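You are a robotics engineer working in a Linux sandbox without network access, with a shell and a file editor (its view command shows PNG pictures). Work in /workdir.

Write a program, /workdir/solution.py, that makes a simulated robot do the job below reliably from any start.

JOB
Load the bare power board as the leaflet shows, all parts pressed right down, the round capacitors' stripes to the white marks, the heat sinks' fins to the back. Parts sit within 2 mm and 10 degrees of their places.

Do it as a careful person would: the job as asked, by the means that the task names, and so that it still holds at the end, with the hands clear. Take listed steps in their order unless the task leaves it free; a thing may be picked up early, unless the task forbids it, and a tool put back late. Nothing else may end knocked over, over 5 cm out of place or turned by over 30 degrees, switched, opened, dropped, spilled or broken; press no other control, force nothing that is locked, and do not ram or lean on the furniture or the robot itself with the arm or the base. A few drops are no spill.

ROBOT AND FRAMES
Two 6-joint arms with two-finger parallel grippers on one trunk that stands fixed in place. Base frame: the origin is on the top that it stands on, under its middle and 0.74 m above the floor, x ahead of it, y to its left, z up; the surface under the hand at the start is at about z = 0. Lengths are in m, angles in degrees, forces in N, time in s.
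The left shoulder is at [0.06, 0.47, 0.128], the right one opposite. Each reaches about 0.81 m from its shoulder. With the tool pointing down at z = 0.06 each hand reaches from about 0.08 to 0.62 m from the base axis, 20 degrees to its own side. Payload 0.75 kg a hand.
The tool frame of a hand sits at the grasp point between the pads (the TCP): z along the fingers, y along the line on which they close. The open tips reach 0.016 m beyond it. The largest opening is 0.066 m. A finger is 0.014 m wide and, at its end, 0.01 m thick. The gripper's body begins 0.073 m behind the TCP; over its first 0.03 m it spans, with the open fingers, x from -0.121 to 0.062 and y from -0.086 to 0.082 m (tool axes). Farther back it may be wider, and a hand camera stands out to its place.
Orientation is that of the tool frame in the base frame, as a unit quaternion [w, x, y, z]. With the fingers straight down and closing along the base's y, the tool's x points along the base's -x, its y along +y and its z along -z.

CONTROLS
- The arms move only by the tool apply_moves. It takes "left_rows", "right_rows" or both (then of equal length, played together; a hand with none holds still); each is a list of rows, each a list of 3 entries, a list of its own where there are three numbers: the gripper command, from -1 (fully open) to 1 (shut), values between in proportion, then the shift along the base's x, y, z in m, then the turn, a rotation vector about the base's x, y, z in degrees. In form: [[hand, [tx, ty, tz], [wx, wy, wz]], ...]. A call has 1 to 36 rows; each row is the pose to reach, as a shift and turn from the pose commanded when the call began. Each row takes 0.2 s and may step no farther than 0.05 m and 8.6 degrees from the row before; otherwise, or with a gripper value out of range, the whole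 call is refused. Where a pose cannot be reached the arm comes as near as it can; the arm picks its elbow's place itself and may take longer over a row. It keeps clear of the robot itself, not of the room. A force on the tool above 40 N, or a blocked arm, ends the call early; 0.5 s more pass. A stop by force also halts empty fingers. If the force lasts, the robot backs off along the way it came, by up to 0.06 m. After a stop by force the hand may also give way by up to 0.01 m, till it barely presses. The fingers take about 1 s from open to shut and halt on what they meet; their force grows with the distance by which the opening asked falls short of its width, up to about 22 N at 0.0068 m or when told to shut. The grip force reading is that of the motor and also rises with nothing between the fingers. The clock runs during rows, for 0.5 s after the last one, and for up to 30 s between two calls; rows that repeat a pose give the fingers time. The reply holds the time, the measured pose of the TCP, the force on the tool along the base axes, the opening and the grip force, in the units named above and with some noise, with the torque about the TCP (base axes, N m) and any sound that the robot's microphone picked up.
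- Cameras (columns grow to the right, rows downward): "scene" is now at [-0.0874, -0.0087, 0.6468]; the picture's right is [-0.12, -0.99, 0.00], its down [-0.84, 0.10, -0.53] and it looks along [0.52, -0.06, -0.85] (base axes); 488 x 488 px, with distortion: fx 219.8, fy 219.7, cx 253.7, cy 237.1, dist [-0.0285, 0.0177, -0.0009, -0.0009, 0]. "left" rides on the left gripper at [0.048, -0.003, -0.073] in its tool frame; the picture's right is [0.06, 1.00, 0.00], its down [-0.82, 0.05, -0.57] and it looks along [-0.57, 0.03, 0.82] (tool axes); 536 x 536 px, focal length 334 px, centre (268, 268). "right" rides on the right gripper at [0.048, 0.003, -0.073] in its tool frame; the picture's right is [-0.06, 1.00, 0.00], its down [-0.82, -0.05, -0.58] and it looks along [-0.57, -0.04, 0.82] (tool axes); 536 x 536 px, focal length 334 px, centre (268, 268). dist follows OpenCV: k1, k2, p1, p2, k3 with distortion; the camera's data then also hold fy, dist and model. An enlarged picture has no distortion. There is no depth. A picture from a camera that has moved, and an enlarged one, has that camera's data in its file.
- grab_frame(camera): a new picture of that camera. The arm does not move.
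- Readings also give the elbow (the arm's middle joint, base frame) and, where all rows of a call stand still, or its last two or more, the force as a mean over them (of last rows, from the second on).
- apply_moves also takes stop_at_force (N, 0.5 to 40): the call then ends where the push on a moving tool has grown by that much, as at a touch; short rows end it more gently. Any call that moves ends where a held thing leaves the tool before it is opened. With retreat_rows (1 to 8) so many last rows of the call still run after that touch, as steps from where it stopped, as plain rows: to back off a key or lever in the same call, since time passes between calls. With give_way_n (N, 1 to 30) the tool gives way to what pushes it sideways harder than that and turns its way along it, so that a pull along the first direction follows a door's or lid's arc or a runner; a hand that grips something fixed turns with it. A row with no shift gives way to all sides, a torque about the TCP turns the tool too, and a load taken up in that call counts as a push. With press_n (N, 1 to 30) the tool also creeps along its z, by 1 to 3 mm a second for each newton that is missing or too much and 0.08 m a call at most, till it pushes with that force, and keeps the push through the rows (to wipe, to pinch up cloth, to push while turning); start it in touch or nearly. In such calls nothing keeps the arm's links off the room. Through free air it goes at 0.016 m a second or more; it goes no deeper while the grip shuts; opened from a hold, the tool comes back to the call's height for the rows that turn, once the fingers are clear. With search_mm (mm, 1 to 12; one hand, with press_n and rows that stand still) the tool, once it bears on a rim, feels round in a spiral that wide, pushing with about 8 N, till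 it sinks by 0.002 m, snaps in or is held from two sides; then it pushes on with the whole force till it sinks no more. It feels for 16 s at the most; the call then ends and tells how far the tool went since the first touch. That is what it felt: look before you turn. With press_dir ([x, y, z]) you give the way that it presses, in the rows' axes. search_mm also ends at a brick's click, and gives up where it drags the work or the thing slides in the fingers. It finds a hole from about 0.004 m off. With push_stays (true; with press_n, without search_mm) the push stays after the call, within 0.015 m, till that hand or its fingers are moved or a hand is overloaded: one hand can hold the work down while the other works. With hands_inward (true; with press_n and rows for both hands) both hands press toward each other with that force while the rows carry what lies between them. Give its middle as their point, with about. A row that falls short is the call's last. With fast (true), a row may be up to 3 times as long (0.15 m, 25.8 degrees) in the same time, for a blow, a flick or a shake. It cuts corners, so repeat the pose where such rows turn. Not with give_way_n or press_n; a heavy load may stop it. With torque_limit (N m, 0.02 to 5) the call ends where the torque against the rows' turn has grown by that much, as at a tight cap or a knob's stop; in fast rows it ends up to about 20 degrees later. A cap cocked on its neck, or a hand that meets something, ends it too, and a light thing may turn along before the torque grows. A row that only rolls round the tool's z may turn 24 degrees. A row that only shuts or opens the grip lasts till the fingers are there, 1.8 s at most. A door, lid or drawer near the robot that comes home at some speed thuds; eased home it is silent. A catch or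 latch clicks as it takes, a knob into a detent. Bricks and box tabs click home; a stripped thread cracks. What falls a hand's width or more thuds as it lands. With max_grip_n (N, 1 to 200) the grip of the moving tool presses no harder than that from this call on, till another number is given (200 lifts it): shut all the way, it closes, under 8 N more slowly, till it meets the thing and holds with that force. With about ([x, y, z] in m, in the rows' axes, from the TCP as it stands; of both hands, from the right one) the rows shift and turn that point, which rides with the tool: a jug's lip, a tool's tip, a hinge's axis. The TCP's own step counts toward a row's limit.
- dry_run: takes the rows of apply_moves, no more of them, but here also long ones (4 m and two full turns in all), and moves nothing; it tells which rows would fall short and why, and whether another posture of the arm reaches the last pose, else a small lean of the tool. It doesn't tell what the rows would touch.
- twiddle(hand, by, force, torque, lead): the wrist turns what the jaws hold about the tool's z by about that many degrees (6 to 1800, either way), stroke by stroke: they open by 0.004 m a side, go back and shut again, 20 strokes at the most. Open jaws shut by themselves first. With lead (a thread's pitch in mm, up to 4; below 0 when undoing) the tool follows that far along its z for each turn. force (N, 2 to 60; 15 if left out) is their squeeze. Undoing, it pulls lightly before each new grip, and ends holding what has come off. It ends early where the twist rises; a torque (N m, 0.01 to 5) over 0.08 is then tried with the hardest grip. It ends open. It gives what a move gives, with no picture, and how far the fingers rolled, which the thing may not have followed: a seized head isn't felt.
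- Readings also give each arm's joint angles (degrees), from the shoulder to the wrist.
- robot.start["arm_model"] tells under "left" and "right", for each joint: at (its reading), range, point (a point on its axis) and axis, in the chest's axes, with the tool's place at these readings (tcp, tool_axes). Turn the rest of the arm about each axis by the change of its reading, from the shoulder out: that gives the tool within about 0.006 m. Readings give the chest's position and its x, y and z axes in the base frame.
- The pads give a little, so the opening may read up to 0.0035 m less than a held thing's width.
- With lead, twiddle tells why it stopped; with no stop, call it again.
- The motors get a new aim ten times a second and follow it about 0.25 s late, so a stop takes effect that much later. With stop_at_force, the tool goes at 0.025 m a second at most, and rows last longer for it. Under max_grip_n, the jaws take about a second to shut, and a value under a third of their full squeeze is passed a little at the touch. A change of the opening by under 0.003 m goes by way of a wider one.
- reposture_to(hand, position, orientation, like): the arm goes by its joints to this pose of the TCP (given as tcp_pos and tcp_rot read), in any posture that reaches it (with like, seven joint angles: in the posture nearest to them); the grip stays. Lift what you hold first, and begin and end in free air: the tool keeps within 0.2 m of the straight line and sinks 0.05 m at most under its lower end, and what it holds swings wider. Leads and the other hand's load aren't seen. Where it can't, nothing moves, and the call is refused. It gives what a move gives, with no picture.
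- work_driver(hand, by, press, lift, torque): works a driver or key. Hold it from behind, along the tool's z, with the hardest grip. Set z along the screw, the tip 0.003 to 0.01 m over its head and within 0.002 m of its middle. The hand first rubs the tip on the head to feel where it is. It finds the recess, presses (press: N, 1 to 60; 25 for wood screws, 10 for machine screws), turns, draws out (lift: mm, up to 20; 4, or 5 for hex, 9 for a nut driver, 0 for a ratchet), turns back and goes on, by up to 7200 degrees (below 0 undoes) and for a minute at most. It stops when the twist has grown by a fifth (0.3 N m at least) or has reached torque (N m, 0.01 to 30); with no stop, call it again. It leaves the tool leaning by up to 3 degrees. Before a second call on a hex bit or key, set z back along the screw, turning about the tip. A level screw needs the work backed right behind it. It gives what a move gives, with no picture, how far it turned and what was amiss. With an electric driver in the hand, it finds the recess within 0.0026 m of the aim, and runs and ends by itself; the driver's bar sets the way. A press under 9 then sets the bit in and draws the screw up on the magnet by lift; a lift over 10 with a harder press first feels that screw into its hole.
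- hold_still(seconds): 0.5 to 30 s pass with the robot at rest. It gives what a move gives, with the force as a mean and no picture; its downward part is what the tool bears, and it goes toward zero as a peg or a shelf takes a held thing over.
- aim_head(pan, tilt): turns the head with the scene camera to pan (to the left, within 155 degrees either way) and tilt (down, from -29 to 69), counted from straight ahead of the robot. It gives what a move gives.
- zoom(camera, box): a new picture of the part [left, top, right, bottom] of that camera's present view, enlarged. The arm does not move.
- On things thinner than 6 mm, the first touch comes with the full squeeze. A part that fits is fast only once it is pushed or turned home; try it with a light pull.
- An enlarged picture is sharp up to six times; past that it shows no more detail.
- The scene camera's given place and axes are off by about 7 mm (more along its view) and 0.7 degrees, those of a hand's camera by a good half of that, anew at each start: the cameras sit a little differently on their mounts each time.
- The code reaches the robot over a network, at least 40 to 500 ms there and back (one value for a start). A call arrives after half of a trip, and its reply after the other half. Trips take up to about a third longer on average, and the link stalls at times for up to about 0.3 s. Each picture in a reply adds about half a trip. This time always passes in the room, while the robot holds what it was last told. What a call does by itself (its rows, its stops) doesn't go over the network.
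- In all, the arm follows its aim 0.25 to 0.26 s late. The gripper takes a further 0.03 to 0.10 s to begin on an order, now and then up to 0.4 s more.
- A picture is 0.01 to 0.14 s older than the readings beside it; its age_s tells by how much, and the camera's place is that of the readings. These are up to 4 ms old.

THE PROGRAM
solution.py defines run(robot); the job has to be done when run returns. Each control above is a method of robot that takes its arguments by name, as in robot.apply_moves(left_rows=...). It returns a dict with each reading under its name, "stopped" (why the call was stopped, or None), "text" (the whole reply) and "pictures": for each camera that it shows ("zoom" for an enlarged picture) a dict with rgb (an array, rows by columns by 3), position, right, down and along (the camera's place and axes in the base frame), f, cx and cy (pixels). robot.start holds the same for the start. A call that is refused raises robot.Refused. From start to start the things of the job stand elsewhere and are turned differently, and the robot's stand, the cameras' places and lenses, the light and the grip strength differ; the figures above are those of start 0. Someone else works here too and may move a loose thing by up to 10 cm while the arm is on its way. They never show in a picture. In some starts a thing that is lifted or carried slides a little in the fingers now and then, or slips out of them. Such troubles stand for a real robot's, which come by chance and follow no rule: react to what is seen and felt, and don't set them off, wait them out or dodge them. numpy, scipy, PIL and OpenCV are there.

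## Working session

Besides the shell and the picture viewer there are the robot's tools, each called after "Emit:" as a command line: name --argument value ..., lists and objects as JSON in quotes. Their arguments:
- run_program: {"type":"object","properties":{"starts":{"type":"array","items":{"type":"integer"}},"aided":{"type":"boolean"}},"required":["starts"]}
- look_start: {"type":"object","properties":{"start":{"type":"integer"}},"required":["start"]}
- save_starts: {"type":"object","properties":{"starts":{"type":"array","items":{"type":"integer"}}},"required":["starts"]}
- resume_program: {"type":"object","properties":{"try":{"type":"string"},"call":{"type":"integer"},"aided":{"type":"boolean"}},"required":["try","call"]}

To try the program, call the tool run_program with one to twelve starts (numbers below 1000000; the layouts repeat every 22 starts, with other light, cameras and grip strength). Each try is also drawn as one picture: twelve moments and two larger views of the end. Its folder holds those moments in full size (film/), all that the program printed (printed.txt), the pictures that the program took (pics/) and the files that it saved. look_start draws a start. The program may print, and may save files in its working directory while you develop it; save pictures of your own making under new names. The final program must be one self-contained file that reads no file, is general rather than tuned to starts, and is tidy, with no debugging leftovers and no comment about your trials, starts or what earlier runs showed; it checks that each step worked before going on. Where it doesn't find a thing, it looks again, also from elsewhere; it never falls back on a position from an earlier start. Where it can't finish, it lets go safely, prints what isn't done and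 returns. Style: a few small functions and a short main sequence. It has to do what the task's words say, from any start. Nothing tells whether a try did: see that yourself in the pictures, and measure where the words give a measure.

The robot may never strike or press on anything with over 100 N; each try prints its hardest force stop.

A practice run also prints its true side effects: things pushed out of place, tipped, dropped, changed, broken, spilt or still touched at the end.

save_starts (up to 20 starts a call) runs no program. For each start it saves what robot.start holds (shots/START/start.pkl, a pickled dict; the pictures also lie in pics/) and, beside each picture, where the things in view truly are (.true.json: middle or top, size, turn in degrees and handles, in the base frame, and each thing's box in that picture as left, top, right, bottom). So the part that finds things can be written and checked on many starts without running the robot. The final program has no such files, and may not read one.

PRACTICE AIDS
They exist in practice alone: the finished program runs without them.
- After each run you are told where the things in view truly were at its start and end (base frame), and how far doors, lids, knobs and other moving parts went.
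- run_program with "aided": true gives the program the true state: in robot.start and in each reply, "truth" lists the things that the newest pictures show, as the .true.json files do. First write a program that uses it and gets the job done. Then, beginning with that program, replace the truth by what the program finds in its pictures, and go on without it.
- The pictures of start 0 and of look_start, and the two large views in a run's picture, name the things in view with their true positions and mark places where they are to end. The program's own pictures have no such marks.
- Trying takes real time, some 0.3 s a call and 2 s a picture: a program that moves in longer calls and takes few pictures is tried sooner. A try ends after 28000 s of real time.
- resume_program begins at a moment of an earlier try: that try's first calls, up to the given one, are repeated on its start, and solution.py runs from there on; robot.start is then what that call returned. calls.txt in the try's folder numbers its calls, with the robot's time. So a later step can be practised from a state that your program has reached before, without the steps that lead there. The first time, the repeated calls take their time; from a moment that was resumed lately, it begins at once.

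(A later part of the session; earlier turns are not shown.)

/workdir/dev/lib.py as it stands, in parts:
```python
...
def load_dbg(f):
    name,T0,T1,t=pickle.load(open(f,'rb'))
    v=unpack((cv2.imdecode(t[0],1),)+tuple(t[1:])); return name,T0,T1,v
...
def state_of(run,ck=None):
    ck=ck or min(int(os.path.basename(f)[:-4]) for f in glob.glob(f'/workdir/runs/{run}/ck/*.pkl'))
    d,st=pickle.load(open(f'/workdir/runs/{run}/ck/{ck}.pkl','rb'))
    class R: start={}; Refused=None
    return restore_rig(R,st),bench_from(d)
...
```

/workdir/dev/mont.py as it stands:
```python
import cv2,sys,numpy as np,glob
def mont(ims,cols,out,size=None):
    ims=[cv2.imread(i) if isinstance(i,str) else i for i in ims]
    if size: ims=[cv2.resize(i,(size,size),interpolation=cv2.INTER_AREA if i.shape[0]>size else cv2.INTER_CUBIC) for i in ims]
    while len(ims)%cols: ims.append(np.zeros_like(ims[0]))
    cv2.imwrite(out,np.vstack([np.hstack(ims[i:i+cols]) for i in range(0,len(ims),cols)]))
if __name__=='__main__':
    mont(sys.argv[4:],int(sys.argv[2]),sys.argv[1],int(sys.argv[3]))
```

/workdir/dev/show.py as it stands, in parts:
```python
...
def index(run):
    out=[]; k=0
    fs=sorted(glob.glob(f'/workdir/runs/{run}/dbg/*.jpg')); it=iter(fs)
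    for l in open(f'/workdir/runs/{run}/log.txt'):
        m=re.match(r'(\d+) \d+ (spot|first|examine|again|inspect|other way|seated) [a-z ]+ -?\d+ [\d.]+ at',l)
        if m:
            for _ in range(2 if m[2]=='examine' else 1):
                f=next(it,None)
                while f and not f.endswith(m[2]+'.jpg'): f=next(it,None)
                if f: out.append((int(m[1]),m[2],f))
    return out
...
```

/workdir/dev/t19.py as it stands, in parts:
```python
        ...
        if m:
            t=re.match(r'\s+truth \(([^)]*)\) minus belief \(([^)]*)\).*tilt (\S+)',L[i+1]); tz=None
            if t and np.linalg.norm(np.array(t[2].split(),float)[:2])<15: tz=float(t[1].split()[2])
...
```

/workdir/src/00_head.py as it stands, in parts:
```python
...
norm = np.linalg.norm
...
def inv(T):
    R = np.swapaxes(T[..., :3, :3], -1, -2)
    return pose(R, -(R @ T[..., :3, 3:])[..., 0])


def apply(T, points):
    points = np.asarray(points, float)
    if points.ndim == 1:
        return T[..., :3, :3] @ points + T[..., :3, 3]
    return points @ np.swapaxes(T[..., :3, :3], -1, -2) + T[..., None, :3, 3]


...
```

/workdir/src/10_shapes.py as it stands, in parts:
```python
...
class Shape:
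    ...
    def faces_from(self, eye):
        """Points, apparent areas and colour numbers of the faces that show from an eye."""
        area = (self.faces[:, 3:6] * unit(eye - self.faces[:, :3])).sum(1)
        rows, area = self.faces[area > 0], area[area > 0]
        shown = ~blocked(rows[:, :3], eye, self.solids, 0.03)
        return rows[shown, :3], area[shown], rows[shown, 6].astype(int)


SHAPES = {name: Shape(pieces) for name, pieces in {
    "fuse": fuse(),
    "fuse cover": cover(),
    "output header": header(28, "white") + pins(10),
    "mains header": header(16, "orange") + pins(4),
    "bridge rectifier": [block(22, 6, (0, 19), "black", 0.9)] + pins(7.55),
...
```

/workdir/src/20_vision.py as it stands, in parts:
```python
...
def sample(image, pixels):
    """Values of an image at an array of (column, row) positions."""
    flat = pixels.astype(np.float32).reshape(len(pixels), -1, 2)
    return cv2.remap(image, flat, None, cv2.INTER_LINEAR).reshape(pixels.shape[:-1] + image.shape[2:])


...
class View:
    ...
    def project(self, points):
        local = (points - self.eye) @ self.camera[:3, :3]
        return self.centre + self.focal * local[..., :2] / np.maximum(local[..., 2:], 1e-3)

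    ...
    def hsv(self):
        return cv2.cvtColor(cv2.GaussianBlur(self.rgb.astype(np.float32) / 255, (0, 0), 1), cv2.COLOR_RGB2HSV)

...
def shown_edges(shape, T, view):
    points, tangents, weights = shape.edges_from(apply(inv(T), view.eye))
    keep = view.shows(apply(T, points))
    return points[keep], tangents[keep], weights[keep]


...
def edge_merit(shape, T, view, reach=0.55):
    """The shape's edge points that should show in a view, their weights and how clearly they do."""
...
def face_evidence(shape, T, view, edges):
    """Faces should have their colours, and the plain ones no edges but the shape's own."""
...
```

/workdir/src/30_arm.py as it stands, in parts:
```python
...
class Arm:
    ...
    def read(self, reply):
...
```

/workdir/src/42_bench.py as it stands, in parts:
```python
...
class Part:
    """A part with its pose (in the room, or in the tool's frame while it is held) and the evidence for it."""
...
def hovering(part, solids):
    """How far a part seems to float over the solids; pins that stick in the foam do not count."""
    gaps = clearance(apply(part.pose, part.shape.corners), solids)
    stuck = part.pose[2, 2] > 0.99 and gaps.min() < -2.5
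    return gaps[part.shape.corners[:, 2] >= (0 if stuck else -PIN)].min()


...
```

```bash
cd /workdir/dev; cat > t24.py <<'EOF'
from lib import *
import re
from show import index
want=sys.argv[1]
for run in sorted(glob.glob('/workdir/runs/027_*')):
    r=os.path.basename(run); rig,b=state_of(r)
    idx=index(r); lines=open(run+'/log.txt').read().split('\n'); n=0
    for i,l in enumerate(lines):
        m=re.match(r'(\d+) \d+ examine ([a-z ]+) (-?\d+) ([\d.]+) at (\([^)]*\))',l)
        if m and m[2]==want:
            t=re.search(r'minus belief \(([^)]*)\)',lines[i+1]); d=norm(np.array(t[1].split(),float)) if t else 999
            fs=[f for c,k,f in idx if c==int(m[1]) and k=='examine']
            L=[load_dbg(f[:-4]+'.pkl') for f in fs]; T=L[0][2]; views=[x[3] for x in L]; sh=SHAPES[want]
            n+=1
            if n>14: break
            out=[]
            for v in views:
                p,w,me=edge_merit(sh,T,v)
                if not len(p): out.append('none'); continue
                _,tg,_=shown_edges(sh,T,v); tr=abs(tg[:,0])<.5 if want=='fuse' else abs(tg[:,2])>-1
                pts,ar,col=sh.faces_from(apply(inv(T),v.eye)); px=v.project(apply(T,pts)); hsv=sample(v.hsv,px)
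                k=col==sh.colours.index('copper' if 'choke' in want else 'ceramic')
                lv=np.log(hsv[k,2]+.1)
                out.append('w%3.0f sh %.2f tr %.2f fe %4.0f hsv %s sd %.2f'%(w.sum(),w@me/w.sum(),(w*tr)@me/((w*tr).sum()+1e-6),face_evidence(sh,T,v,p),np.median(hsv[k],0),lv.std()))
            print(r[9:],m[1],m[3],m[4],m[5],'TRUE' if d<8 else 'false','hov %.1f'%hovering(Part(want,T),b.furniture+b.rests),'|'.join(out))
EOF
timeout 250 python3 t24.py fuse & timeout 250 python3 t24.py "ring choke" > /tmp/rc.txt; wait; cat /tmp/rc.txt
```

```text
0 108 56 0.67 (391.0 -306.9 18.8) false hov 0.1 w 90 sh 0.66 tr 0.30 fe   -0 hsv [37.78  0.14  0.66] sd 0.29|w 88 sh 0.67 tr 0.49 fe   -0 hsv [41.76  0.13  0.73] sd 0.16
1 112 62 0.69 (482.7 37.1 11.9) false hov 1.7 w 90 sh 0.71 tr 0.39 fe   -0 hsv [51.94  0.08  0.65] sd 0.49|w 89 sh 0.68 tr 0.31 fe   -0 hsv [49.47  0.12  0.53] sd 0.35
1 136 70 0.74 (468.1 92.9 11.0) false hov -0.3 w 88 sh 0.79 tr 0.62 fe   -0 hsv [44.46  0.15  0.52] sd 0.35|w 90 sh 0.70 tr 0.48 fe   -0 hsv [48.14  0.12  0.63] sd 0.39
10 111 58 0.68 (236.6 216.9 16.8) false hov -3.4 w 90 sh 0.62 tr 0.45 fe   -0 hsv [60.46  0.07  0.87] sd 0.27|w 86 sh 0.74 tr 0.57 fe   -0 hsv [47.33  0.11  0.7 ] sd 0.22
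11 140 37 0.56 (534.7 162.2 8.6) false hov -2.2 w 88 sh 0.51 tr 0.06 fe   -0 hsv [31.51  0.16  0.66] sd 0.03|w 91 sh 0.60 tr 0.03 fe   -0 hsv [32.72  0.16  0.64] sd 0.28
11 144 11 0.42 (538.3 144.3 16.8) false hov -3.4 w 81 sh 0.43 tr 0.00 fe   -0 hsv [33.96  0.14  0.77] sd 0.17|w 80 sh 0.41 tr 0.12 fe   -0 hsv [30.    0.09  0.88] sd 0.08
11 242 33 0.53 (43.8 361.9 12.8) false hov 2.9 w 89 sh 0.57 tr 0.10 fe   -0 hsv [30.31  0.08  0.14] sd 0.13|w 91 sh 0.50 tr 0.01 fe   -0 hsv [32.88  0.06  0.4 ] sd 0.18
11 246 8 0.39 (50.1 363.0 18.9) false hov 1.8 w 91 sh 0.31 tr 0.00 fe   -0 hsv [34.21  0.06  0.22] sd 0.33|w 87 sh 0.48 tr 0.07 fe   -0 hsv [32.89  0.06  0.54] sd 0.16
11 250 50 0.63 (110.8 344.4 3.4) false hov 0.0 w 89 sh 0.57 tr 0.35 fe   -0 hsv [34.65  0.11  0.78] sd 0.30|w 89 sh 0.69 tr 0.39 fe   -0 hsv [33.95  0.12  0.72] sd 0.46
11 271 20 0.46 (74.6 365.0 3.8) false hov -0.4 w 89 sh 0.49 tr 0.07 fe   -0 hsv [33.31  0.07  0.36] sd 0.19|w 87 sh 0.43 tr 0.10 fe   -0 hsv [33.33  0.07  0.51] sd 0.22
11 313 40 0.58 (534.0 298.5 8.2) false hov -2.1 w 86 sh 0.56 tr 0.09 fe   -0 hsv [35.4   0.12  0.76] sd 0.20|w 88 sh 0.60 tr 0.05 fe   -0 hsv [35.57  0.1   0.83] sd 0.03
11 320 56 0.68 (265.8 -149.9 20.1) false hov 1.9 w 89 sh 0.64 tr 0.24 fe   -1 hsv [18.56  0.15  0.9 ] sd 0.36|w 88 sh 0.71 tr 0.41 fe   -1 hsv [23.72  0.21  0.63] sd 0.29
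11 335 54 0.66 (221.6 -20.7 11.6) false hov 1.0 w 86 sh 0.59 tr 0.30 fe   -0 hsv [29.16  0.14  0.72] sd 0.35|w 89 sh 0.72 tr 0.41 fe   -0 hsv [28.01  0.15  0.72] sd 0.27
12 112 14 0.43 (478.3 226.0 9.3) false hov -5.5 w 89 sh 0.61 tr 0.06 fe   -0 hsv [35.37  0.16  0.6 ] sd 0.18|w 91 sh 0.25 tr 0.02 fe   -0 hsv [36.52  0.14  0.73] sd 0.25
12 116 70 0.75 (47.2 190.9 1.9) false hov -1.9 w 87 sh 0.78 tr 0.54 fe   -0 hsv [36.58  0.13  0.71] sd 0.44|w 89 sh 0.72 tr 0.47 fe   -0 hsv [37.91  0.1   0.84] sd 0.25
24 106 69 0.73 (505.9 99.0 9.1) false hov -1.1 w 90 sh 0.73 tr 0.40 fe   -0 hsv [35.89  0.14  0.77] sd 0.24|w 90 sh 0.74 tr 0.41 fe   -0 hsv [34.89  0.14  0.81] sd 0.33
24 119 17 0.45 (519.7 115.1 10.9) false hov 2.6 w 86 sh 0.57 tr 0.02 fe   -0 hsv [40.46  0.15  0.26] sd 0.09|w 89 sh 0.33 tr 0.01 fe   -0 hsv [34.04  0.07  0.62] sd 0.13
24 169 15 0.49 (259.8 -99.0 36.5) false hov -5.3 w 66 sh 0.64 tr 0.07 fe   -0 hsv [75.1   0.03  0.68] sd 0.11|w 73 sh 0.35 tr 0.16 fe   -4 hsv [179.17   0.09   0.11] sd 0.48
24 303 -21 0.40 (420.7 108.9 47.6) false hov 7.3 w 92 sh 0.27 tr 0.04 fe  -18 hsv [31.4   0.79  0.52] sd 0.04|w 89 sh 0.54 tr 0.28 fe  -13 hsv [27.93  0.38  0.71] sd 0.24
24 347 -10 0.39 (456.7 29.0 8.9) false hov -5.4 w 91 sh 0.72 tr 0.44 fe   -1 hsv [34.51  0.16  0.61] sd 0.35|w 86 sh 0.05 tr 0.04 fe  -16 hsv [31.02  0.75  0.61] sd 0.02
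24 362 29 0.52 (509.9 299.7 9.8) false hov -0.7 w 91 sh 0.51 tr 0.22 fe   -0 hsv [192.     0.06   0.33] sd 0.13|w 87 sh 0.53 tr 0.19 fe   -0 hsv [191.48   0.06   0.32] sd 0.09
24 372 32 0.53 (531.4 -166.8 10.0) false hov -0.1 w 88 sh 0.56 tr 0.10 fe   -0 hsv [42.5   0.11  0.82] sd 0.07|w 90 sh 0.50 tr 0.01 fe   -0 hsv [43.85  0.11  0.88] sd 0.04
24 380 19 0.46 (531.3 -173.6 11.6) false hov 0.6 w 89 sh 0.56 tr 0.06 fe   -0 hsv [42.5   0.11  0.8 ] sd 0.20|w 90 sh 0.35 tr 0.04 fe   -0 hsv [43.55  0.11  0.67] sd 0.16
24 391 43 0.59 (402.4 -129.6 6.8) false hov -5.5 w 89 sh 0.58 tr 0.07 fe   -0 hsv [101.81   0.04   0.55] sd 0.37|w 91 sh 0.60 tr 0.02 fe   -0 hsv [155.93   0.06   0.35] sd 0.56
24 395 34 0.65 (403.5 -130.4 11.1) false hov -3.0 w 91 sh 0.57 tr 0.03 fe   -2 hsv [220.15   0.17   0.3 ] sd 0.30|w 29 sh 0.89 tr 0.48 fe   -0 hsv [220.71   0.65   0.51] sd 0.11
24 439 12 0.42 (531.1 -266.0 7.1) false hov 1.5 w 89 sh 0.37 tr 0.31 fe   -0 hsv [48.48  0.07  0.28] sd 0.39|w 89 sh 0.47 tr 0.15 fe   -0 hsv [53.66  0.08  0.31] sd 0.15
24 531 34 0.54 (534.6 169.1 7.2) false hov -3.7 w 88 sh 0.54 tr 0.06 fe   -0 hsv [32.54  0.14  0.52] sd 0.19|w 90 sh 0.54 tr 0.05 fe   -0 hsv [34.33  0.13  0.68] sd 0.03
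24 660 7 0.39 (254.7 -19.6 44.9) false hov 6.0 w 86 sh 0.28 tr 0.06 fe   -0 hsv [172.5    0.07   0.43] sd 0.04|w 91 sh 0.49 tr 0.02 fe   -0 hsv [179.76   0.04   0.12] sd 0.06
26 107 35 0.54 (171.1 190.3 2.3) false hov -2.4 w 91 sh 0.61 tr 0.40 fe   -0 hsv [70.17  0.06  0.77] sd 0.30|w 91 sh 0.48 tr 0.42 fe   -0 hsv [63.67  0.08  0.74] sd 0.36
26 124 65 0.72 (212.2 35.7 10.2) false hov 0.0 w 89 sh 0.74 tr 0.41 fe   -1 hsv [50.72  0.12  0.47] sd 0.30|w 91 sh 0.70 tr 0.32 fe   -0 hsv [99.83  0.06  0.82] sd 0.37
3 117 67 0.73 (486.9 98.6 10.3) TRUE hov 0.1 w 88 sh 0.75 tr 0.51 fe   -0 hsv [72.88  0.08  0.63] sd 0.28|w 89 sh 0.71 tr 0.40 fe   -0 hsv [59.59  0.1   0.59] sd 0.31
6 112 59 0.68 (105.2 -237.7 3.5) false hov 0.3 w 91 sh 0.66 tr 0.37 fe   -0 hsv [80.92  0.06  0.69] sd 0.26|w 89 sh 0.69 tr 0.46 fe   -0 hsv [74.41  0.08  0.63] sd 0.36
7 111 57 0.67 (121.4 16.0 3.7) false hov 0.6 w 88 sh 0.69 tr 0.45 fe   -0 hsv [31.62  0.13  0.74] sd 0.25|w 89 sh 0.65 tr 0.26 fe   -0 hsv [32.86  0.14  0.7 ] sd 0.26
8 158 -10 0.35 (410.0 109.9 45.9) false hov -4.8 w 73 sh 0.61 tr 0.45 fe  -10 hsv [35.1   0.71  0.35] sd 0.33|w 76 sh 0.10 tr 0.17 fe   -0 hsv [179.84   0.09   1.  ] sd 0.04
8 173 57 0.67 (83.6 -85.8 3.0) false hov -0.2 w 90 sh 0.69 tr 0.47 fe   -0 hsv [56.48  0.12  0.43] sd 0.30|w 88 sh 0.66 tr 0.40 fe   -0 hsv [66.39  0.09  0.69] sd 0.43
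8 180 46 0.61 (84.2 -85.6 2.6) false hov -1.4 w 88 sh 0.78 tr 0.61 fe   -0 hsv [65.31  0.09  0.67] sd 0.31|w 89 sh 0.45 tr 0.30 fe   -0 hsv [64.58  0.09  0.61] sd 0.24
8 186 56 0.66 (84.0 -85.2 2.9) false hov -0.4 w 90 sh 0.66 tr 0.43 fe   -0 hsv [59.13  0.11  0.38] sd 0.28|w 89 sh 0.66 tr 0.38 fe   -0 hsv [66.49  0.09  0.53] sd 0.42
0 959 134 0.73 (127.1 -309.3 11.7) TRUE hov -0.3 w160 sh 0.75 tr 0.75 fe   12 hsv [19.88  0.7   0.37] sd 0.36|w137 sh 0.70 tr 0.70 fe    9 hsv [21.11  0.79  0.35] sd 0.36
1 531 100 0.58 (473.0 -415.2 18.1) TRUE hov 0.1 w158 sh 0.65 tr 0.65 fe   12 hsv [21.21  0.81  0.24] sd 0.32|w186 sh 0.52 tr 0.52 fe   10 hsv [21.91  0.73  0.27] sd 0.46
10 515 106 0.58 (172.0 -25.3 6.0) TRUE hov -0.8 w196 sh 0.63 tr 0.63 fe   11 hsv [22.64  0.76  0.22] sd 0.46|w180 sh 0.53 tr 0.53 fe    9 hsv [22.86  0.75  0.21] sd 0.34
11 715 101 0.58 (562.4 -191.2 6.3) false hov -0.3 w178 sh 0.69 tr 0.69 fe    4 hsv [19.14  0.81  0.38] sd 0.21|w199 sh 0.49 tr 0.49 fe   10 hsv [17.89  0.67  0.4 ] sd 0.30
12 468 134 0.75 (435.4 -309.0 10.6) TRUE hov -2.0 w147 sh 0.72 tr 0.72 fe   13 hsv [19.96  0.78  0.29] sd 0.38|w133 sh 0.77 tr 0.77 fe    7 hsv [20.17  0.83  0.31] sd 0.30
24 1054 109 0.58 (265.9 -461.2 6.7) TRUE hov -0.1 w199 sh 0.53 tr 0.53 fe    9 hsv [19.56  0.62  0.32] sd 0.22|w187 sh 0.63 tr 0.63 fe   12 hsv [19.7   0.78  0.4 ] sd 0.18
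26 500 52 0.48 (189.3 -312.2 12.9) TRUE hov -0.6 w194 sh 0.52 tr 0.52 fe   -2 hsv [24.73  0.42  0.41] sd 0.44|w177 sh 0.43 tr 0.43 fe    7 hsv [22.07  0.71  0.25] sd 0.25
26 509 67 0.48 (189.8 -311.8 13.0) TRUE hov -0.5 w179 sh 0.44 tr 0.44 fe    8 hsv [22.19  0.77  0.27] sd 0.30|w191 sh 0.52 tr 0.52 fe   11 hsv [21.16  0.78  0.29] sd 0.44
26 531 -24 0.33 (251.9 1.9 51.4) false hov -2.9 w108 sh 0.69 tr 0.69 fe    0 hsv [34.59  0.81  0.62] sd 0.07|w136 sh 0.04 tr 0.04 fe  -18 hsv [169.09   0.11   0.43] sd 0.24
26 535 3 0.50 (272.5 17.2 44.9) false hov -11.0 w109 sh 0.38 tr 0.38 fe  -14 hsv [42.34  0.2   0.47] sd 0.34|w 87 sh 0.65 tr 0.65 fe  -13 hsv [56.52  0.08  0.58] sd 0.22
26 546 7 0.40 (422.2 73.2 48.2) false hov -6.8 w124 sh 0.38 tr 0.38 fe   -6 hsv [33.25  0.74  0.6 ] sd 0.06|w101 sh 0.45 tr 0.45 fe    1 hsv [34.24  0.8   0.38] sd 0.08
26 560 -2 0.36 (391.8 155.7 66.5) false hov 12.2 w120 sh 0.77 tr 0.77 fe    1 hsv [33.81  0.77  0.61] sd 0.15|w159 sh 0.05 tr 0.05 fe   -6 hsv [33.22  0.72  0.57] sd 0.19
26 579 -4 0.37 (316.4 67.7 48.5) false hov -6.5 w101 sh 0.76 tr 0.76 fe    2 hsv [33.38  0.73  0.36] sd 0.19|w157 sh 0.13 tr 0.13 fe  -11 hsv [34.09  0.74  0.7 ] sd 0.06
26 594 54 0.59 (418.8 84.2 61.1) false hov 6.1 w130 sh 0.74 tr 0.74 fe    0 hsv [33.99  0.76  0.65] sd 0.02|w120 sh 0.41 tr 0.41 fe   -6 hsv [34.18  0.8   0.5 ] sd 0.12
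26 622 -23 0.29 (420.4 154.4 59.6) false hov 3.4 w123 sh 0.60 tr 0.60 fe   -0 hsv [33.91  0.8   0.5 ] sd 0.04|w145 sh 0.03 tr 0.03 fe   -8 hsv [34.07  0.76  0.67] sd 0.14
26 654 -24 0.31 (425.7 152.6 61.2) false hov 4.6 w123 sh 0.59 tr 0.59 fe    1 hsv [31.78  0.51  0.63] sd 0.05|w135 sh 0.06 tr 0.06 fe  -15 hsv [33.89  0.76  0.57] sd 0.17
26 673 -9 0.33 (316.1 610.0 11.7) false hov -6.4 w101 sh 0.51 tr 0.51 fe    5 hsv [17.98  0.47  0.2 ] sd 0.12|w160 sh 0.22 tr 0.22 fe  -10 hsv [20.31  0.34  0.26] sd 0.26
26 731 -18 0.31 (311.8 87.7 61.9) false hov 7.0 w130 sh 0.64 tr 0.64 fe   -1 hsv [34.22  0.76  0.66] sd 0.17|w161 sh 0.06 tr 0.06 fe   -6 hsv [33.49  0.76  0.58] sd 0.06
26 735 -15 0.32 (344.6 112.8 53.6) false hov -2.4 w149 sh 0.17 tr 0.17 fe   -7 hsv [33.51  0.76  0.56] sd 0.14|w105 sh 0.55 tr 0.55 fe   -0 hsv [34.91  0.84  0.4 ] sd 0.14
26 741 -0 0.37 (392.0 67.6 68.6) false hov 14.6 w131 sh 0.76 tr 0.76 fe    1 hsv [33.33  0.76  0.47] sd 0.16|w152 sh 0.04 tr 0.04 fe   -8 hsv [33.54  0.61  0.74] sd 0.04
3 495 90 0.54 (447.6 -493.4 10.3) TRUE hov -1.2 w167 sh 0.56 tr 0.56 fe    9 hsv [20.94  0.76  0.27] sd 0.29|w199 sh 0.55 tr 0.55 fe   10 hsv [19.96  0.7   0.24] sd 0.48
3 502 89 0.54 (446.9 -493.4 11.2) TRUE hov -0.5 w173 sh 0.55 tr 0.55 fe    9 hsv [21.09  0.74  0.26] sd 0.28|w190 sh 0.54 tr 0.54 fe    9 hsv [20.34  0.78  0.28] sd 0.45
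3 531 14 0.42 (314.5 -90.8 44.8) false hov -10.2 w127 sh 0.73 tr 0.73 fe    4 hsv [32.1   0.76  0.62] sd 0.19|w156 sh 0.16 tr 0.16 fe  -10 hsv [29.92  0.43  0.47] sd 0.44
3 551 20 0.48 (284.8 -141.0 59.1) false hov 5.1 w124 sh 0.70 tr 0.70 fe   -7 hsv [34.25  0.39  0.33] sd 0.33|w134 sh 0.26 tr 0.26 fe   -6 hsv [34.41  0.55  0.53] sd 0.26
3 561 5 0.34 (277.4 130.9 21.4) false hov -3.7 w139 sh 0.23 tr 0.23 fe    2 hsv [17.26  0.41  0.23] sd 0.25|w125 sh 0.47 tr 0.47 fe    6 hsv [18.26  0.45  0.19] sd 0.22
3 665 -2 0.34 (274.6 126.3 30.2) false hov 4.0 w131 sh 0.24 tr 0.24 fe   -6 hsv [16.95  0.37  0.29] sd 0.56|w120 sh 0.47 tr 0.47 fe    6 hsv [18.26  0.5   0.17] sd 0.10
3 669 2 0.35 (276.5 128.4 23.7) false hov -1.7 w128 sh 0.53 tr 0.53 fe    4 hsv [17.25  0.45  0.23] sd 0.20|w150 sh 0.21 tr 0.21 fe   -3 hsv [17.18  0.43  0.26] sd 0.21
3 805 16 0.40 (320.8 -94.4 46.4) false hov -8.0 w104 sh 0.81 tr 0.81 fe    4 hsv [31.59  0.68  0.43] sd 0.21|w153 sh 0.13 tr 0.13 fe   -2 hsv [31.42  0.65  0.7 ] sd 0.08
3 809 -7 0.39 (279.1 -135.5 45.9) false hov -8.7 w126 sh 0.25 tr 0.25 fe  -11 hsv [34.33  0.26  0.62] sd 0.19|w 75 sh 0.62 tr 0.62 fe   -4 hsv [33.46  0.36  0.29] sd 0.30
3 819 10 0.39 (279.9 126.3 23.9) false hov -2.4 w111 sh 0.65 tr 0.65 fe    6 hsv [16.88  0.5   0.21] sd 0.18|w150 sh 0.21 tr 0.21 fe   -7 hsv [21.28  0.37  0.18] sd 0.19
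3 853 -16 0.29 (258.7 -53.1 63.0) false hov 6.7 w112 sh 0.56 tr 0.56 fe    7 hsv [31.41  0.73  0.57] sd 0.07|w150 sh 0.09 tr 0.09 fe   -8 hsv [32.5   0.78  0.6 ] sd 0.16
3 958 -29 0.30 (267.2 86.6 62.5) false hov 1.3 w122 sh 0.57 tr 0.57 fe    4 hsv [31.98  0.71  0.46] sd 0.09|w133 sh 0.05 tr 0.05 fe  -20 hsv [221.18   0.47   0.73] sd 0.10
3 1057 99 0.58 (292.7 -92.0 43.4) TRUE hov -0.2 w202 sh 0.59 tr 0.59 fe    4 hsv [27.14  0.63  0.43] sd 0.44|w167 sh 0.56 tr 0.56 fe   11 hsv [21.08  0.88  0.39] sd 0.25
6 548 127 0.66 (181.1 -366.3 11.6) TRUE hov 0.5 w177 sh 0.58 tr 0.58 fe   13 hsv [21.55  0.8   0.23] sd 0.33|w162 sh 0.74 tr 0.74 fe    9 hsv [21.36  0.67  0.29] sd 0.32
6 564 132 0.75 (287.3 171.6 25.8) TRUE hov -1.2 w138 sh 0.73 tr 0.73 fe    7 hsv [14.87  0.75  0.45] sd 0.36|w148 sh 0.76 tr 0.76 fe   11 hsv [16.51  0.76  0.38] sd 0.47
7 489 103 0.56 (155.4 -105.0 5.6) TRUE hov -0.9 w199 sh 0.61 tr 0.61 fe   11 hsv [20.28  0.7   0.39] sd 0.57|w194 sh 0.51 tr 0.51 fe    8 hsv [19.82  0.71  0.29] sd 0.26
8 572 134 0.73 (358.6 -403.5 28.1) TRUE hov -0.5 w143 sh 0.75 tr 0.75 fe   12 hsv [19.68  0.75  0.25] sd 0.34|w145 sh 0.70 tr 0.70 fe   13 hsv [20.89  0.78  0.23] sd 0.24
8 592 149 0.82 (400.4 -375.9 27.7) TRUE hov -5.9 w134 sh 0.82 tr 0.82 fe   11 hsv [20.4   0.78  0.27] sd 0.23|w137 sh 0.81 tr 0.81 fe   11 hsv [20.13  0.68  0.3 ] sd 0.33
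8 612 123 0.71 (413.1 -343.9 29.4) TRUE hov 0.7 w124 sh 0.83 tr 0.83 fe   13 hsv [19.38  0.79  0.26] sd 0.23|w151 sh 0.58 tr 0.58 fe   13 hsv [19.58  0.78  0.29] sd 0.35
8 635 132 0.75 (416.2 -336.0 29.9) TRUE hov 0.6 w134 sh 0.82 tr 0.82 fe   12 hsv [19.31  0.76  0.24] sd 0.26|w135 sh 0.66 tr 0.66 fe   12 hsv [18.48  0.75  0.31] sd 0.38
8 654 129 0.66 (423.4 -274.8 20.6) TRUE hov -0.9 w192 sh 0.61 tr 0.61 fe    9 hsv [13.18  0.7   0.33] sd 0.39|w183 sh 0.72 tr 0.72 fe    3 hsv [18.05  0.84  0.29] sd 0.20
8 692 -10 0.43 (310.0 -42.5 40.4) false hov -13.5 w121 sh 0.63 tr 0.63 fe  -13 hsv [217.2    0.34   0.36] sd 0.56|w158 sh 0.26 tr 0.26 fe  -19 hsv [173.51   0.09   0.29] sd 0.30
8 715 -22 0.28 (484.0 112.4 23.2) false hov -0.2 w123 sh 0.59 tr 0.59 fe    1 hsv [34.03  0.77  0.51] sd 0.08|w148 sh 0.03 tr 0.03 fe   -5 hsv [35.84  0.83  0.36] sd 0.23
8 719 -4 0.39 (365.1 86.4 45.5) false hov -8.6 w161 sh 0.24 tr 0.24 fe  -16 hsv [36.37  0.87  0.28] sd 0.18|w116 sh 0.61 tr 0.61 fe    1 hsv [33.01  0.64  0.63] sd 0.14
8 723 -9 0.42 (356.8 136.3 56.3) false hov -2.9 w128 sh 0.58 tr 0.58 fe  -12 hsv [178.23   0.57   0.52] sd 0.12|w159 sh 0.27 tr 0.27 fe  -17 hsv [37.13  0.86  0.31] sd 0.09
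8 727 -0 0.43 (321.3 37.0 61.3) false hov 6.3 w114 sh 0.74 tr 0.74 fe  -11 hsv [44.09  0.16  0.38] sd 0.34|w157 sh 0.21 tr 0.21 fe  -11 hsv [33.32  0.46  0.51] sd 0.25
8 741 9 0.38 (302.2 242.7 31.7) false hov -2.6 w130 sh 0.62 tr 0.62 fe    8 hsv [22.16  0.8   0.37] sd 0.36|w129 sh 0.15 tr 0.15 fe   -8 hsv [35.29  0.28  0.61] sd 0.33
8 753 -7 0.40 (326.0 42.7 53.1) false hov -3.3 w 85 sh 0.62 tr 0.62 fe  -12 hsv [42.92  0.2   0.39] sd 0.29|w119 sh 0.24 tr 0.24 fe   -6 hsv [34.62  0.8   0.38] sd 0.24
8 757 -14 0.36 (466.5 177.9 32.3) false hov 5.0 w133 sh 0.54 tr 0.54 fe   -1 hsv [34.09  0.74  0.35] sd 0.04|w151 sh 0.20 tr 0.20 fe  -15 hsv [33.22  0.36  0.69] sd 0.29
8 769 6 0.35 (299.8 241.4 26.5) false hov -7.5 w128 sh 0.59 tr 0.59 fe    9 hsv [24.18  0.75  0.36] sd 0.35|w155 sh 0.17 tr 0.17 fe   -3 hsv [33.37  0.85  0.39] sd 0.20
```

```bash
cd /workdir/dev; python3 show.py 330 4 027s26:495-510:first,examine 027s3:490-502:examine 027s26:594:examine; grep -n -E "^(49[0-9]|50[0-9]|51[0-9]) " ../runs/027_start26/log.txt | cut -c1-200 | head -30; grep -E "ring choke|RESULT" ../runs/027_start26/log.txt | grep -v -E "^[0-9]+ [0-9]+ (spot|first)" | tail -32 | cut -c1-170
```

```text
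326:491 1003 top press left (0.1 1.0 0.2) (-0.7 -0.9 7.6) (-0.0 0.0)
327:492 1004 top press left (0.1 1.0 0.1) (1.1 -3.1 9.0) (-0.0 0.0)
328:493 1005 top press left (0.1 1.1 0.1) (1.2 -3.7 8.7) (-0.0 0.0)
329:496 1008 seated mains capacitor 59 0.88 at (273.0 118.8 46.3) moved (-0.0 0.1 -0.0) (-0.7 0.0 -0.2)
332:496 1008 checkpoint ==== filled 8 loose 15 cpu 392 rss 228 wall 20:02
333:498 1011 first ring choke 47 0.60 at (189.5 -311.5 9.6) moved (-0.3 0.1 -4.0) (107.8 -143.1 9.4)
334:500 1016 examine ring choke 52 0.48 at (189.3 -312.2 12.9) moved (-0.1 -0.7 3.3) (-109.0 142.7 -13.0)
336:502 1024 first ring choke 18 0.45 at (312.6 610.3 8.0) moved (8.9 6.2 -6.5) (-35.5 4.1 3.7)
337:504 1028 overview (205.3 -304.4 12.0) 627
338:505 1028 spot ring choke 47 0.57 at (190.5 -313.9 9.3) moved (0.0 -0.0 0.0) (-0.0 -0.0 0.0)
339:507 1032 first ring choke 46 0.56 at (190.7 -313.9 9.8) moved (0.7 -2.3 -4.0) (108.2 -143.5 7.9)
340:509 1038 examine ring choke 67 0.48 at (189.8 -311.8 13.0) moved (-0.9 2.1 3.2) (-1.7 1.0 0.1)
342:511 1044 overview (205.3 -304.4 12.0) 627
343:513 1046 overview (132.1 -242.4 12.0) 569
344:515 1048 overview (301.1 -429.7 12.0) 534
345:517 1051 overview (111.9 -426.9 12.0) 493
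346:518 1051 spot ring choke 8 0.49 at (279.7 -357.4 22.2) moved (-0.0 0.0 -0.0) (0.0 0.0 -0.0)
993 1961 again ring choke 36 0.49 at (189.5 -312.2 12.9) moved (-0.2 -0.2 0.0) (0.7 0.5 0.4)
the ring choke has moved; trying again
1013 2004 examine ring choke -11 0.34 at (259.1 75.6 61.1) moved (0.0 -1.1 0.1) (0.1 -0.1 0.1)
1017 2018 examine ring choke 12 0.48 at (268.3 21.1 53.6) moved (2.2 -0.9 -4.7) (2.7 -0.9 1.5)
1021 2031 examine ring choke -9 0.38 at (422.3 82.7 57.8) moved (0.7 -4.0 5.5) (-30.4 -48.0 -156.6)
1025 2043 examine ring choke -15 0.33 at (313.5 61.9 43.3) moved (-1.9 -4.5 2.5) (33.4 -28.5 -15.6)
1059 2111 examine ring choke -20 0.31 at (430.1 147.6 62.2) moved (-0.0 1.3 -0.1) (2.6 -0.0 -0.5)
1231 2382 examine ring choke 13 0.35 at (304.5 618.5 11.3) moved (0.2 -0.4 -1.8) (-177.3 -25.3 -12.7)
1276 2422 examine ring choke 77 0.51 at (189.6 -311.8 13.1) moved (0.8 0.2 2.5) (0.3 0.1 -0.2)
1276 2422 pick ring choke 9.63 right (-0.0 1.0 -0.1) (1.0 -0.0 0.0) (-0.0 -1.0 0.3) (-0.0 3.8 16.6)
1278 2433 again ring choke 46 0.56 at (189.6 -312.0 13.0) moved (-0.0 -0.1 -0.1) (-0.9 -0.5 -0.2)
1281 2437 pinch ring choke 22.60 23.90 (0.4 0.2 0.3)(0.3 0.2 -0.2)
1283 2439 inspect ring choke 74 0.75 at (4.2 0.2 13.8) moved (-0.2 0.2 0.6) (-0.9 0.4 1.9)
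1286 2448 inspect ring choke 70 0.74 at (4.3 0.2 13.7) moved (0.1 0.0 -0.0) (0.0 -0.2 -0.1)
1287 2448 again ring choke 57 0.87 at (336.6 157.1 126.9) moved (-1.0 -0.4 0.8) (0.4 -0.8 -0.2)
1290 2454 pinch ring choke 11.30 11.60 (-0.1 0.8 -0.7)(-0.3 0.1 -0.1)
1293 2457 inspect ring choke 53 0.80 at (-0.4 -0.4 9.3) moved (-0.4 -0.4 1.0) (-0.4 -0.3 -0.1)
1296 2462 inspect ring choke 54 0.80 at (-0.7 -0.4 10.0) moved (-0.3 -0.0 0.7) (-0.0 -0.3 0.1)
1301 2468 inspect ring choke 56 0.84 at (-0.7 -0.4 9.9) moved (0.0 0.0 -0.1) (0.2 0.2 0.3)
1304 2472 seated ring choke 81 0.89 at (312.0 64.5 49.8) moved (-0.2 0.2 -0.9) (-0.6 -0.5 0.2)
1314 2485 seated ring choke 54 0.68 at (312.2 64.7 49.7) moved (-0.1 0.2 -0.8) (0.4 0.4 -0.0)
RESULT ring choke True 2485 1478
RESULT line choke True 2602 117
RESULT output capacitor True 2695 92
RESULT output capacitor True 2763 69
RESULT output capacitor True 2874 110
RESULT standby transformer True 2996 122
RESULT main transformer True 3072 76
RESULT heat sink True 3201 129
RESULT heat sink True 3348 147
RESULT reservoir capacitor True 3503 155
RESULT reservoir capacitor True 3997 494
```

View /tmp/m.png

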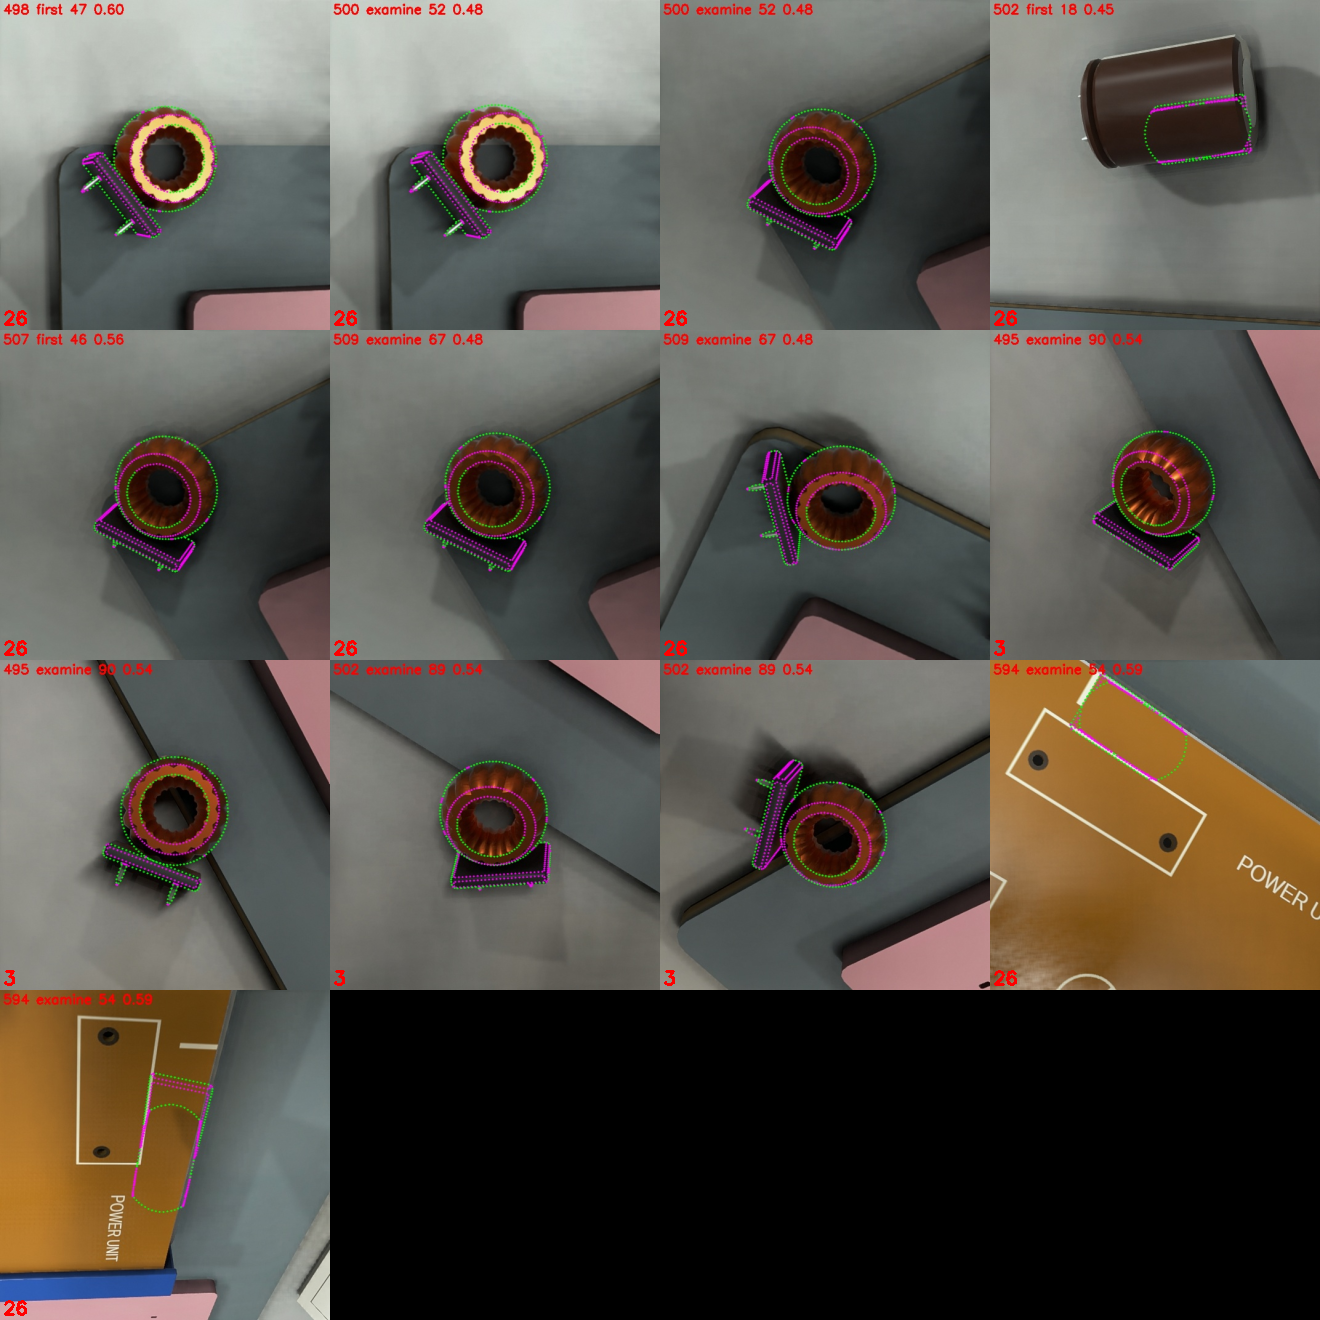

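```bash
cd /workdir/dev; cat > t25.py <<'EOF'
import re,glob,numpy as np,collections
T=collections.defaultdict(list);F=collections.defaultdict(list)
for run in sorted(glob.glob('/workdir/runs/027_*')):
    lines=open(run+'/log.txt').read().split('\n')
    for i,l in enumerate(lines):
        m=re.match(r'(\d+) \d+ (examine|again|seated) ([a-z ]+) (-?\d+) ([\d.]+) at (\([^)]*\))',l)
        if m:
            t=re.search(r'minus belief \(([^)]*)\)',lines[i+1])
            if not t: continue
            d=np.linalg.norm(np.array(t[1].split(),float)); s,sh=int(m[4]),float(m[5])
            (T if d<8 else F)[m[3]].append((round(sh+min(s,80)/1000,3),s,m[2][:2],run.split('start')[1]+':'+m[1]))
for n in T:
    print(n,len(T[n]),'TRUE low',*['%.2f/%d %s %s;'%x for x in sorted(T[n])[:6]]); print('     FALSE high',len(F[n]),*['%.2f/%d %s %s;'%x for x in sorted(F[n])[::-1][:4]])
EOF
python3 t25.py; for d in ../runs/027_*; do echo $d $(grep -c "trying again" $d/log.txt); grep "trying again" $d/log.txt | sort | uniq -c | sort -rn | head -7; done
```

```text
output header 62 TRUE low 0.53/24 se 26:244; 0.66/38 se 3:230; 0.68/74 ex 11:417; 0.74/43 se 0:687; 0.76/58 ag 11:428; 0.77/61 se 0:698;
     FALSE high 5 0.91/69 ag 6:208; 0.90/157 ex 6:206; 0.85/66 se 1:273; 0.78/57 se 1:261;
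mains header 63 TRUE low 0.47/15 se 8:348; 0.53/21 se 10:304; 0.79/50 se 24:847; 0.80/50 se 24:857; 0.81/55 se 3:295; 0.81/38 ag 24:828;
     FALSE high 4 0.89/59 se 1:299; 0.83/54 ag 1:279; 0.71/71 ex 1:277; 0.18/-32 ag 0:720;
bridge rectifier 69 TRUE low 0.26/-23 se 10:370; 0.44/-16 se 10:384; 0.49/1 se 6:375; 0.57/3 ag 6:346; 0.64/28 ag 3:312; 0.67/20 ag 0:795;
     FALSE high 6 0.85/49 ag 1:328; 0.78/70 ex 1:326; 0.76/64 ex 1:345; 0.74/30 ag 1:347;
relay 44 TRUE low 0.80/51 ag 26:387; 0.81/92 ex 3:358; 0.81/93 ex 0:838; 0.81/102 ex 24:925; 0.81/105 ex 1:394; 0.82/57 ag 3:360;
     FALSE high 4 0.90/54 se 1:415; 0.89/73 ag 11:582; 0.84/51 ag 1:397; 0.82/117 ex 11:580;
mains capacitor 105 TRUE low 0.66/31 se 11:700; 0.75/128 ex 3:407; 0.76/49 se 7:475; 0.77/116 ex 24:1009; 0.78/132 ex 12:390; 0.78/134 ex 10:425;
     FALSE high 6 0.96/76 ag 11:629; 0.94/60 se 1:458; 0.89/55 ag 11:676; 0.85/151 ex 1:429;
ring choke 68 TRUE low 0.53/35 ag 3:497; 0.53/36 ag 26:993; 0.53/52 ex 26:500; 0.55/67 ex 26:509; 0.59/77 ex 26:1276; 0.61/46 ag 26:1278;
     FALSE high 65 0.79/68 ag 11:717; 0.66/101 ex 11:715; 0.64/54 ex 26:594; 0.56/22 ag 26:596;
line choke 64 TRUE low 0.27/-52 ag 8:2225; 0.44/-1 ex 8:1292; 0.44/2 ex 8:1182; 0.44/3 ex 8:2528; 0.59/65 ex 8:2223; 0.75/67 se 0:1056;
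     FALSE high 0
output capacitor 139 TRUE low 0.68/64 ex 11:896; 0.70/45 ex 11:850; 0.75/47 se 11:917; 0.76/74 ex 24:1178; 0.77/45 ag 3:1161; 0.77/40 ag 24:1180;
     FALSE high 26 0.87/110 ex 6:696; 0.86/108 ex 1:675; 0.81/42 ag 1:677; 0.64/23 se 1:696;
standby transformer 48 TRUE low 0.47/15 se 26:1535; 0.60/42 ag 12:826; 0.63/52 ag 11:934; 0.65/50 ag 8:8166; 0.65/101 ex 11:931; 0.67/58 se 6:808;
     FALSE high 1 -0.07/-84 se 8:8184;
main transformer 52 TRUE low 0.71/194 ex 26:1554; 0.71/208 ex 6:822; 0.71/215 ex 8:9723; 0.72/211 ex 24:1305; 0.73/203 ex 7:758; 0.73/240 ex 8:9591;
     FALSE high 3 0.85/145 ag 1:780; 0.82/278 ex 1:778; 0.81/113 se 1:803;
heat sink 121 TRUE low 0.57/47 ag 1:920; 0.57/-7 se 10:901; 0.64/13 se 1:839; 0.65/148 ex 8:10053; 0.66/139 ex 8:10219; 0.67/30 se 3:1452;
     FALSE high 9 0.90/135 ag 1:930; 0.82/126 ag 11:1006; 0.73/190 ex 24:1341; 0.70/129 ex 11:1063;
reservoir capacitor 30 TRUE low 0.78/47 ex 10:967; 0.81/55 ag 7:947; 0.82/81 ag 6:1016; 0.82/120 ex 3:1528; 0.82/31 ag 10:969; 0.82/41 ag 10:921;
     FALSE high 26 0.92/90 ag 26:1957; 0.92/78 ag 26:1948; 0.91/85 ag 24:1574; 0.91/83 ag 1:1060;
fuse 5 TRUE low 0.77/33 se 3:143; 0.77/34 ag 3:119; 0.80/35 se 3:153; 0.80/67 ex 3:117; 0.82/37 se 7:146;
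     FALSE high 0
../runs/027_start0 4
      2 no fuse cover was found; trying again
      1 the mains header has moved; trying again
      1 the fingers missed the fuse cover; trying again
../runs/027_start1 2
      1 the fingers missed the fuse; trying again
      1 the fingers did not get round the bridge rectifier; trying again
../runs/027_start10 2
      1 the output capacitor has moved; trying again
      1 the fingers did not get round the main transformer; trying again
../runs/027_start11 4
      2 there is no room to grasp the fuse; trying again
      1 the fuse has moved; trying again
      1 the fuse cover has moved; trying again
../runs/027_start12 13
      6 the reservoir capacitor has slipped out of the fingers; trying again
      6 the line choke has slipped out of the fingers; trying again
      1 the fingers did not get round the mains header; trying again
../runs/027_start24 7
      2 there is no room to grasp the fuse; trying again
      2 the fingers missed the fuse; trying again
      2 no fuse was found; trying again
      1 the fingers did not get round the heat sink; trying again
../runs/027_start26 6
      1 the ring choke has moved; trying again
      1 the fingers missed the ring choke; trying again
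      1 the fingers did not get round the output capacitor; trying again
      1 the fingers did not get round the heat sink; trying again
      1 no ring choke was found; trying again
      1 no reservoir capacitor was found; trying again
../runs/027_start3 7
      2 the fingers missed the output capacitor; trying again
      2 no ring choke was found; trying again
      1 the ring choke has not stayed in its place; trying again
      1 the ring choke has moved; trying again
      1 the fingers did not get round the mains header; trying again
../runs/027_start6 2
      1 the fingers missed the standby transformer; trying again
      1 the bridge rectifier is not seen from the other hand; trying again
../runs/027_start7 2
      1 the main transformer is not seen between the fingers; trying again
      1 the main transformer has slipped out of the fingers; trying again
../runs/027_start8 60
     16 no output capacitor was found; trying again
      5 the main transformer does not go in; trying again
      5 the heat sink lies badly in the fingers; trying again
      5 no standby transformer was found; trying again
      5 no line choke was found; trying again
      4 the ring choke has slipped out of the fingers; trying again
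      3 the heat sink does not go in; trying again
```

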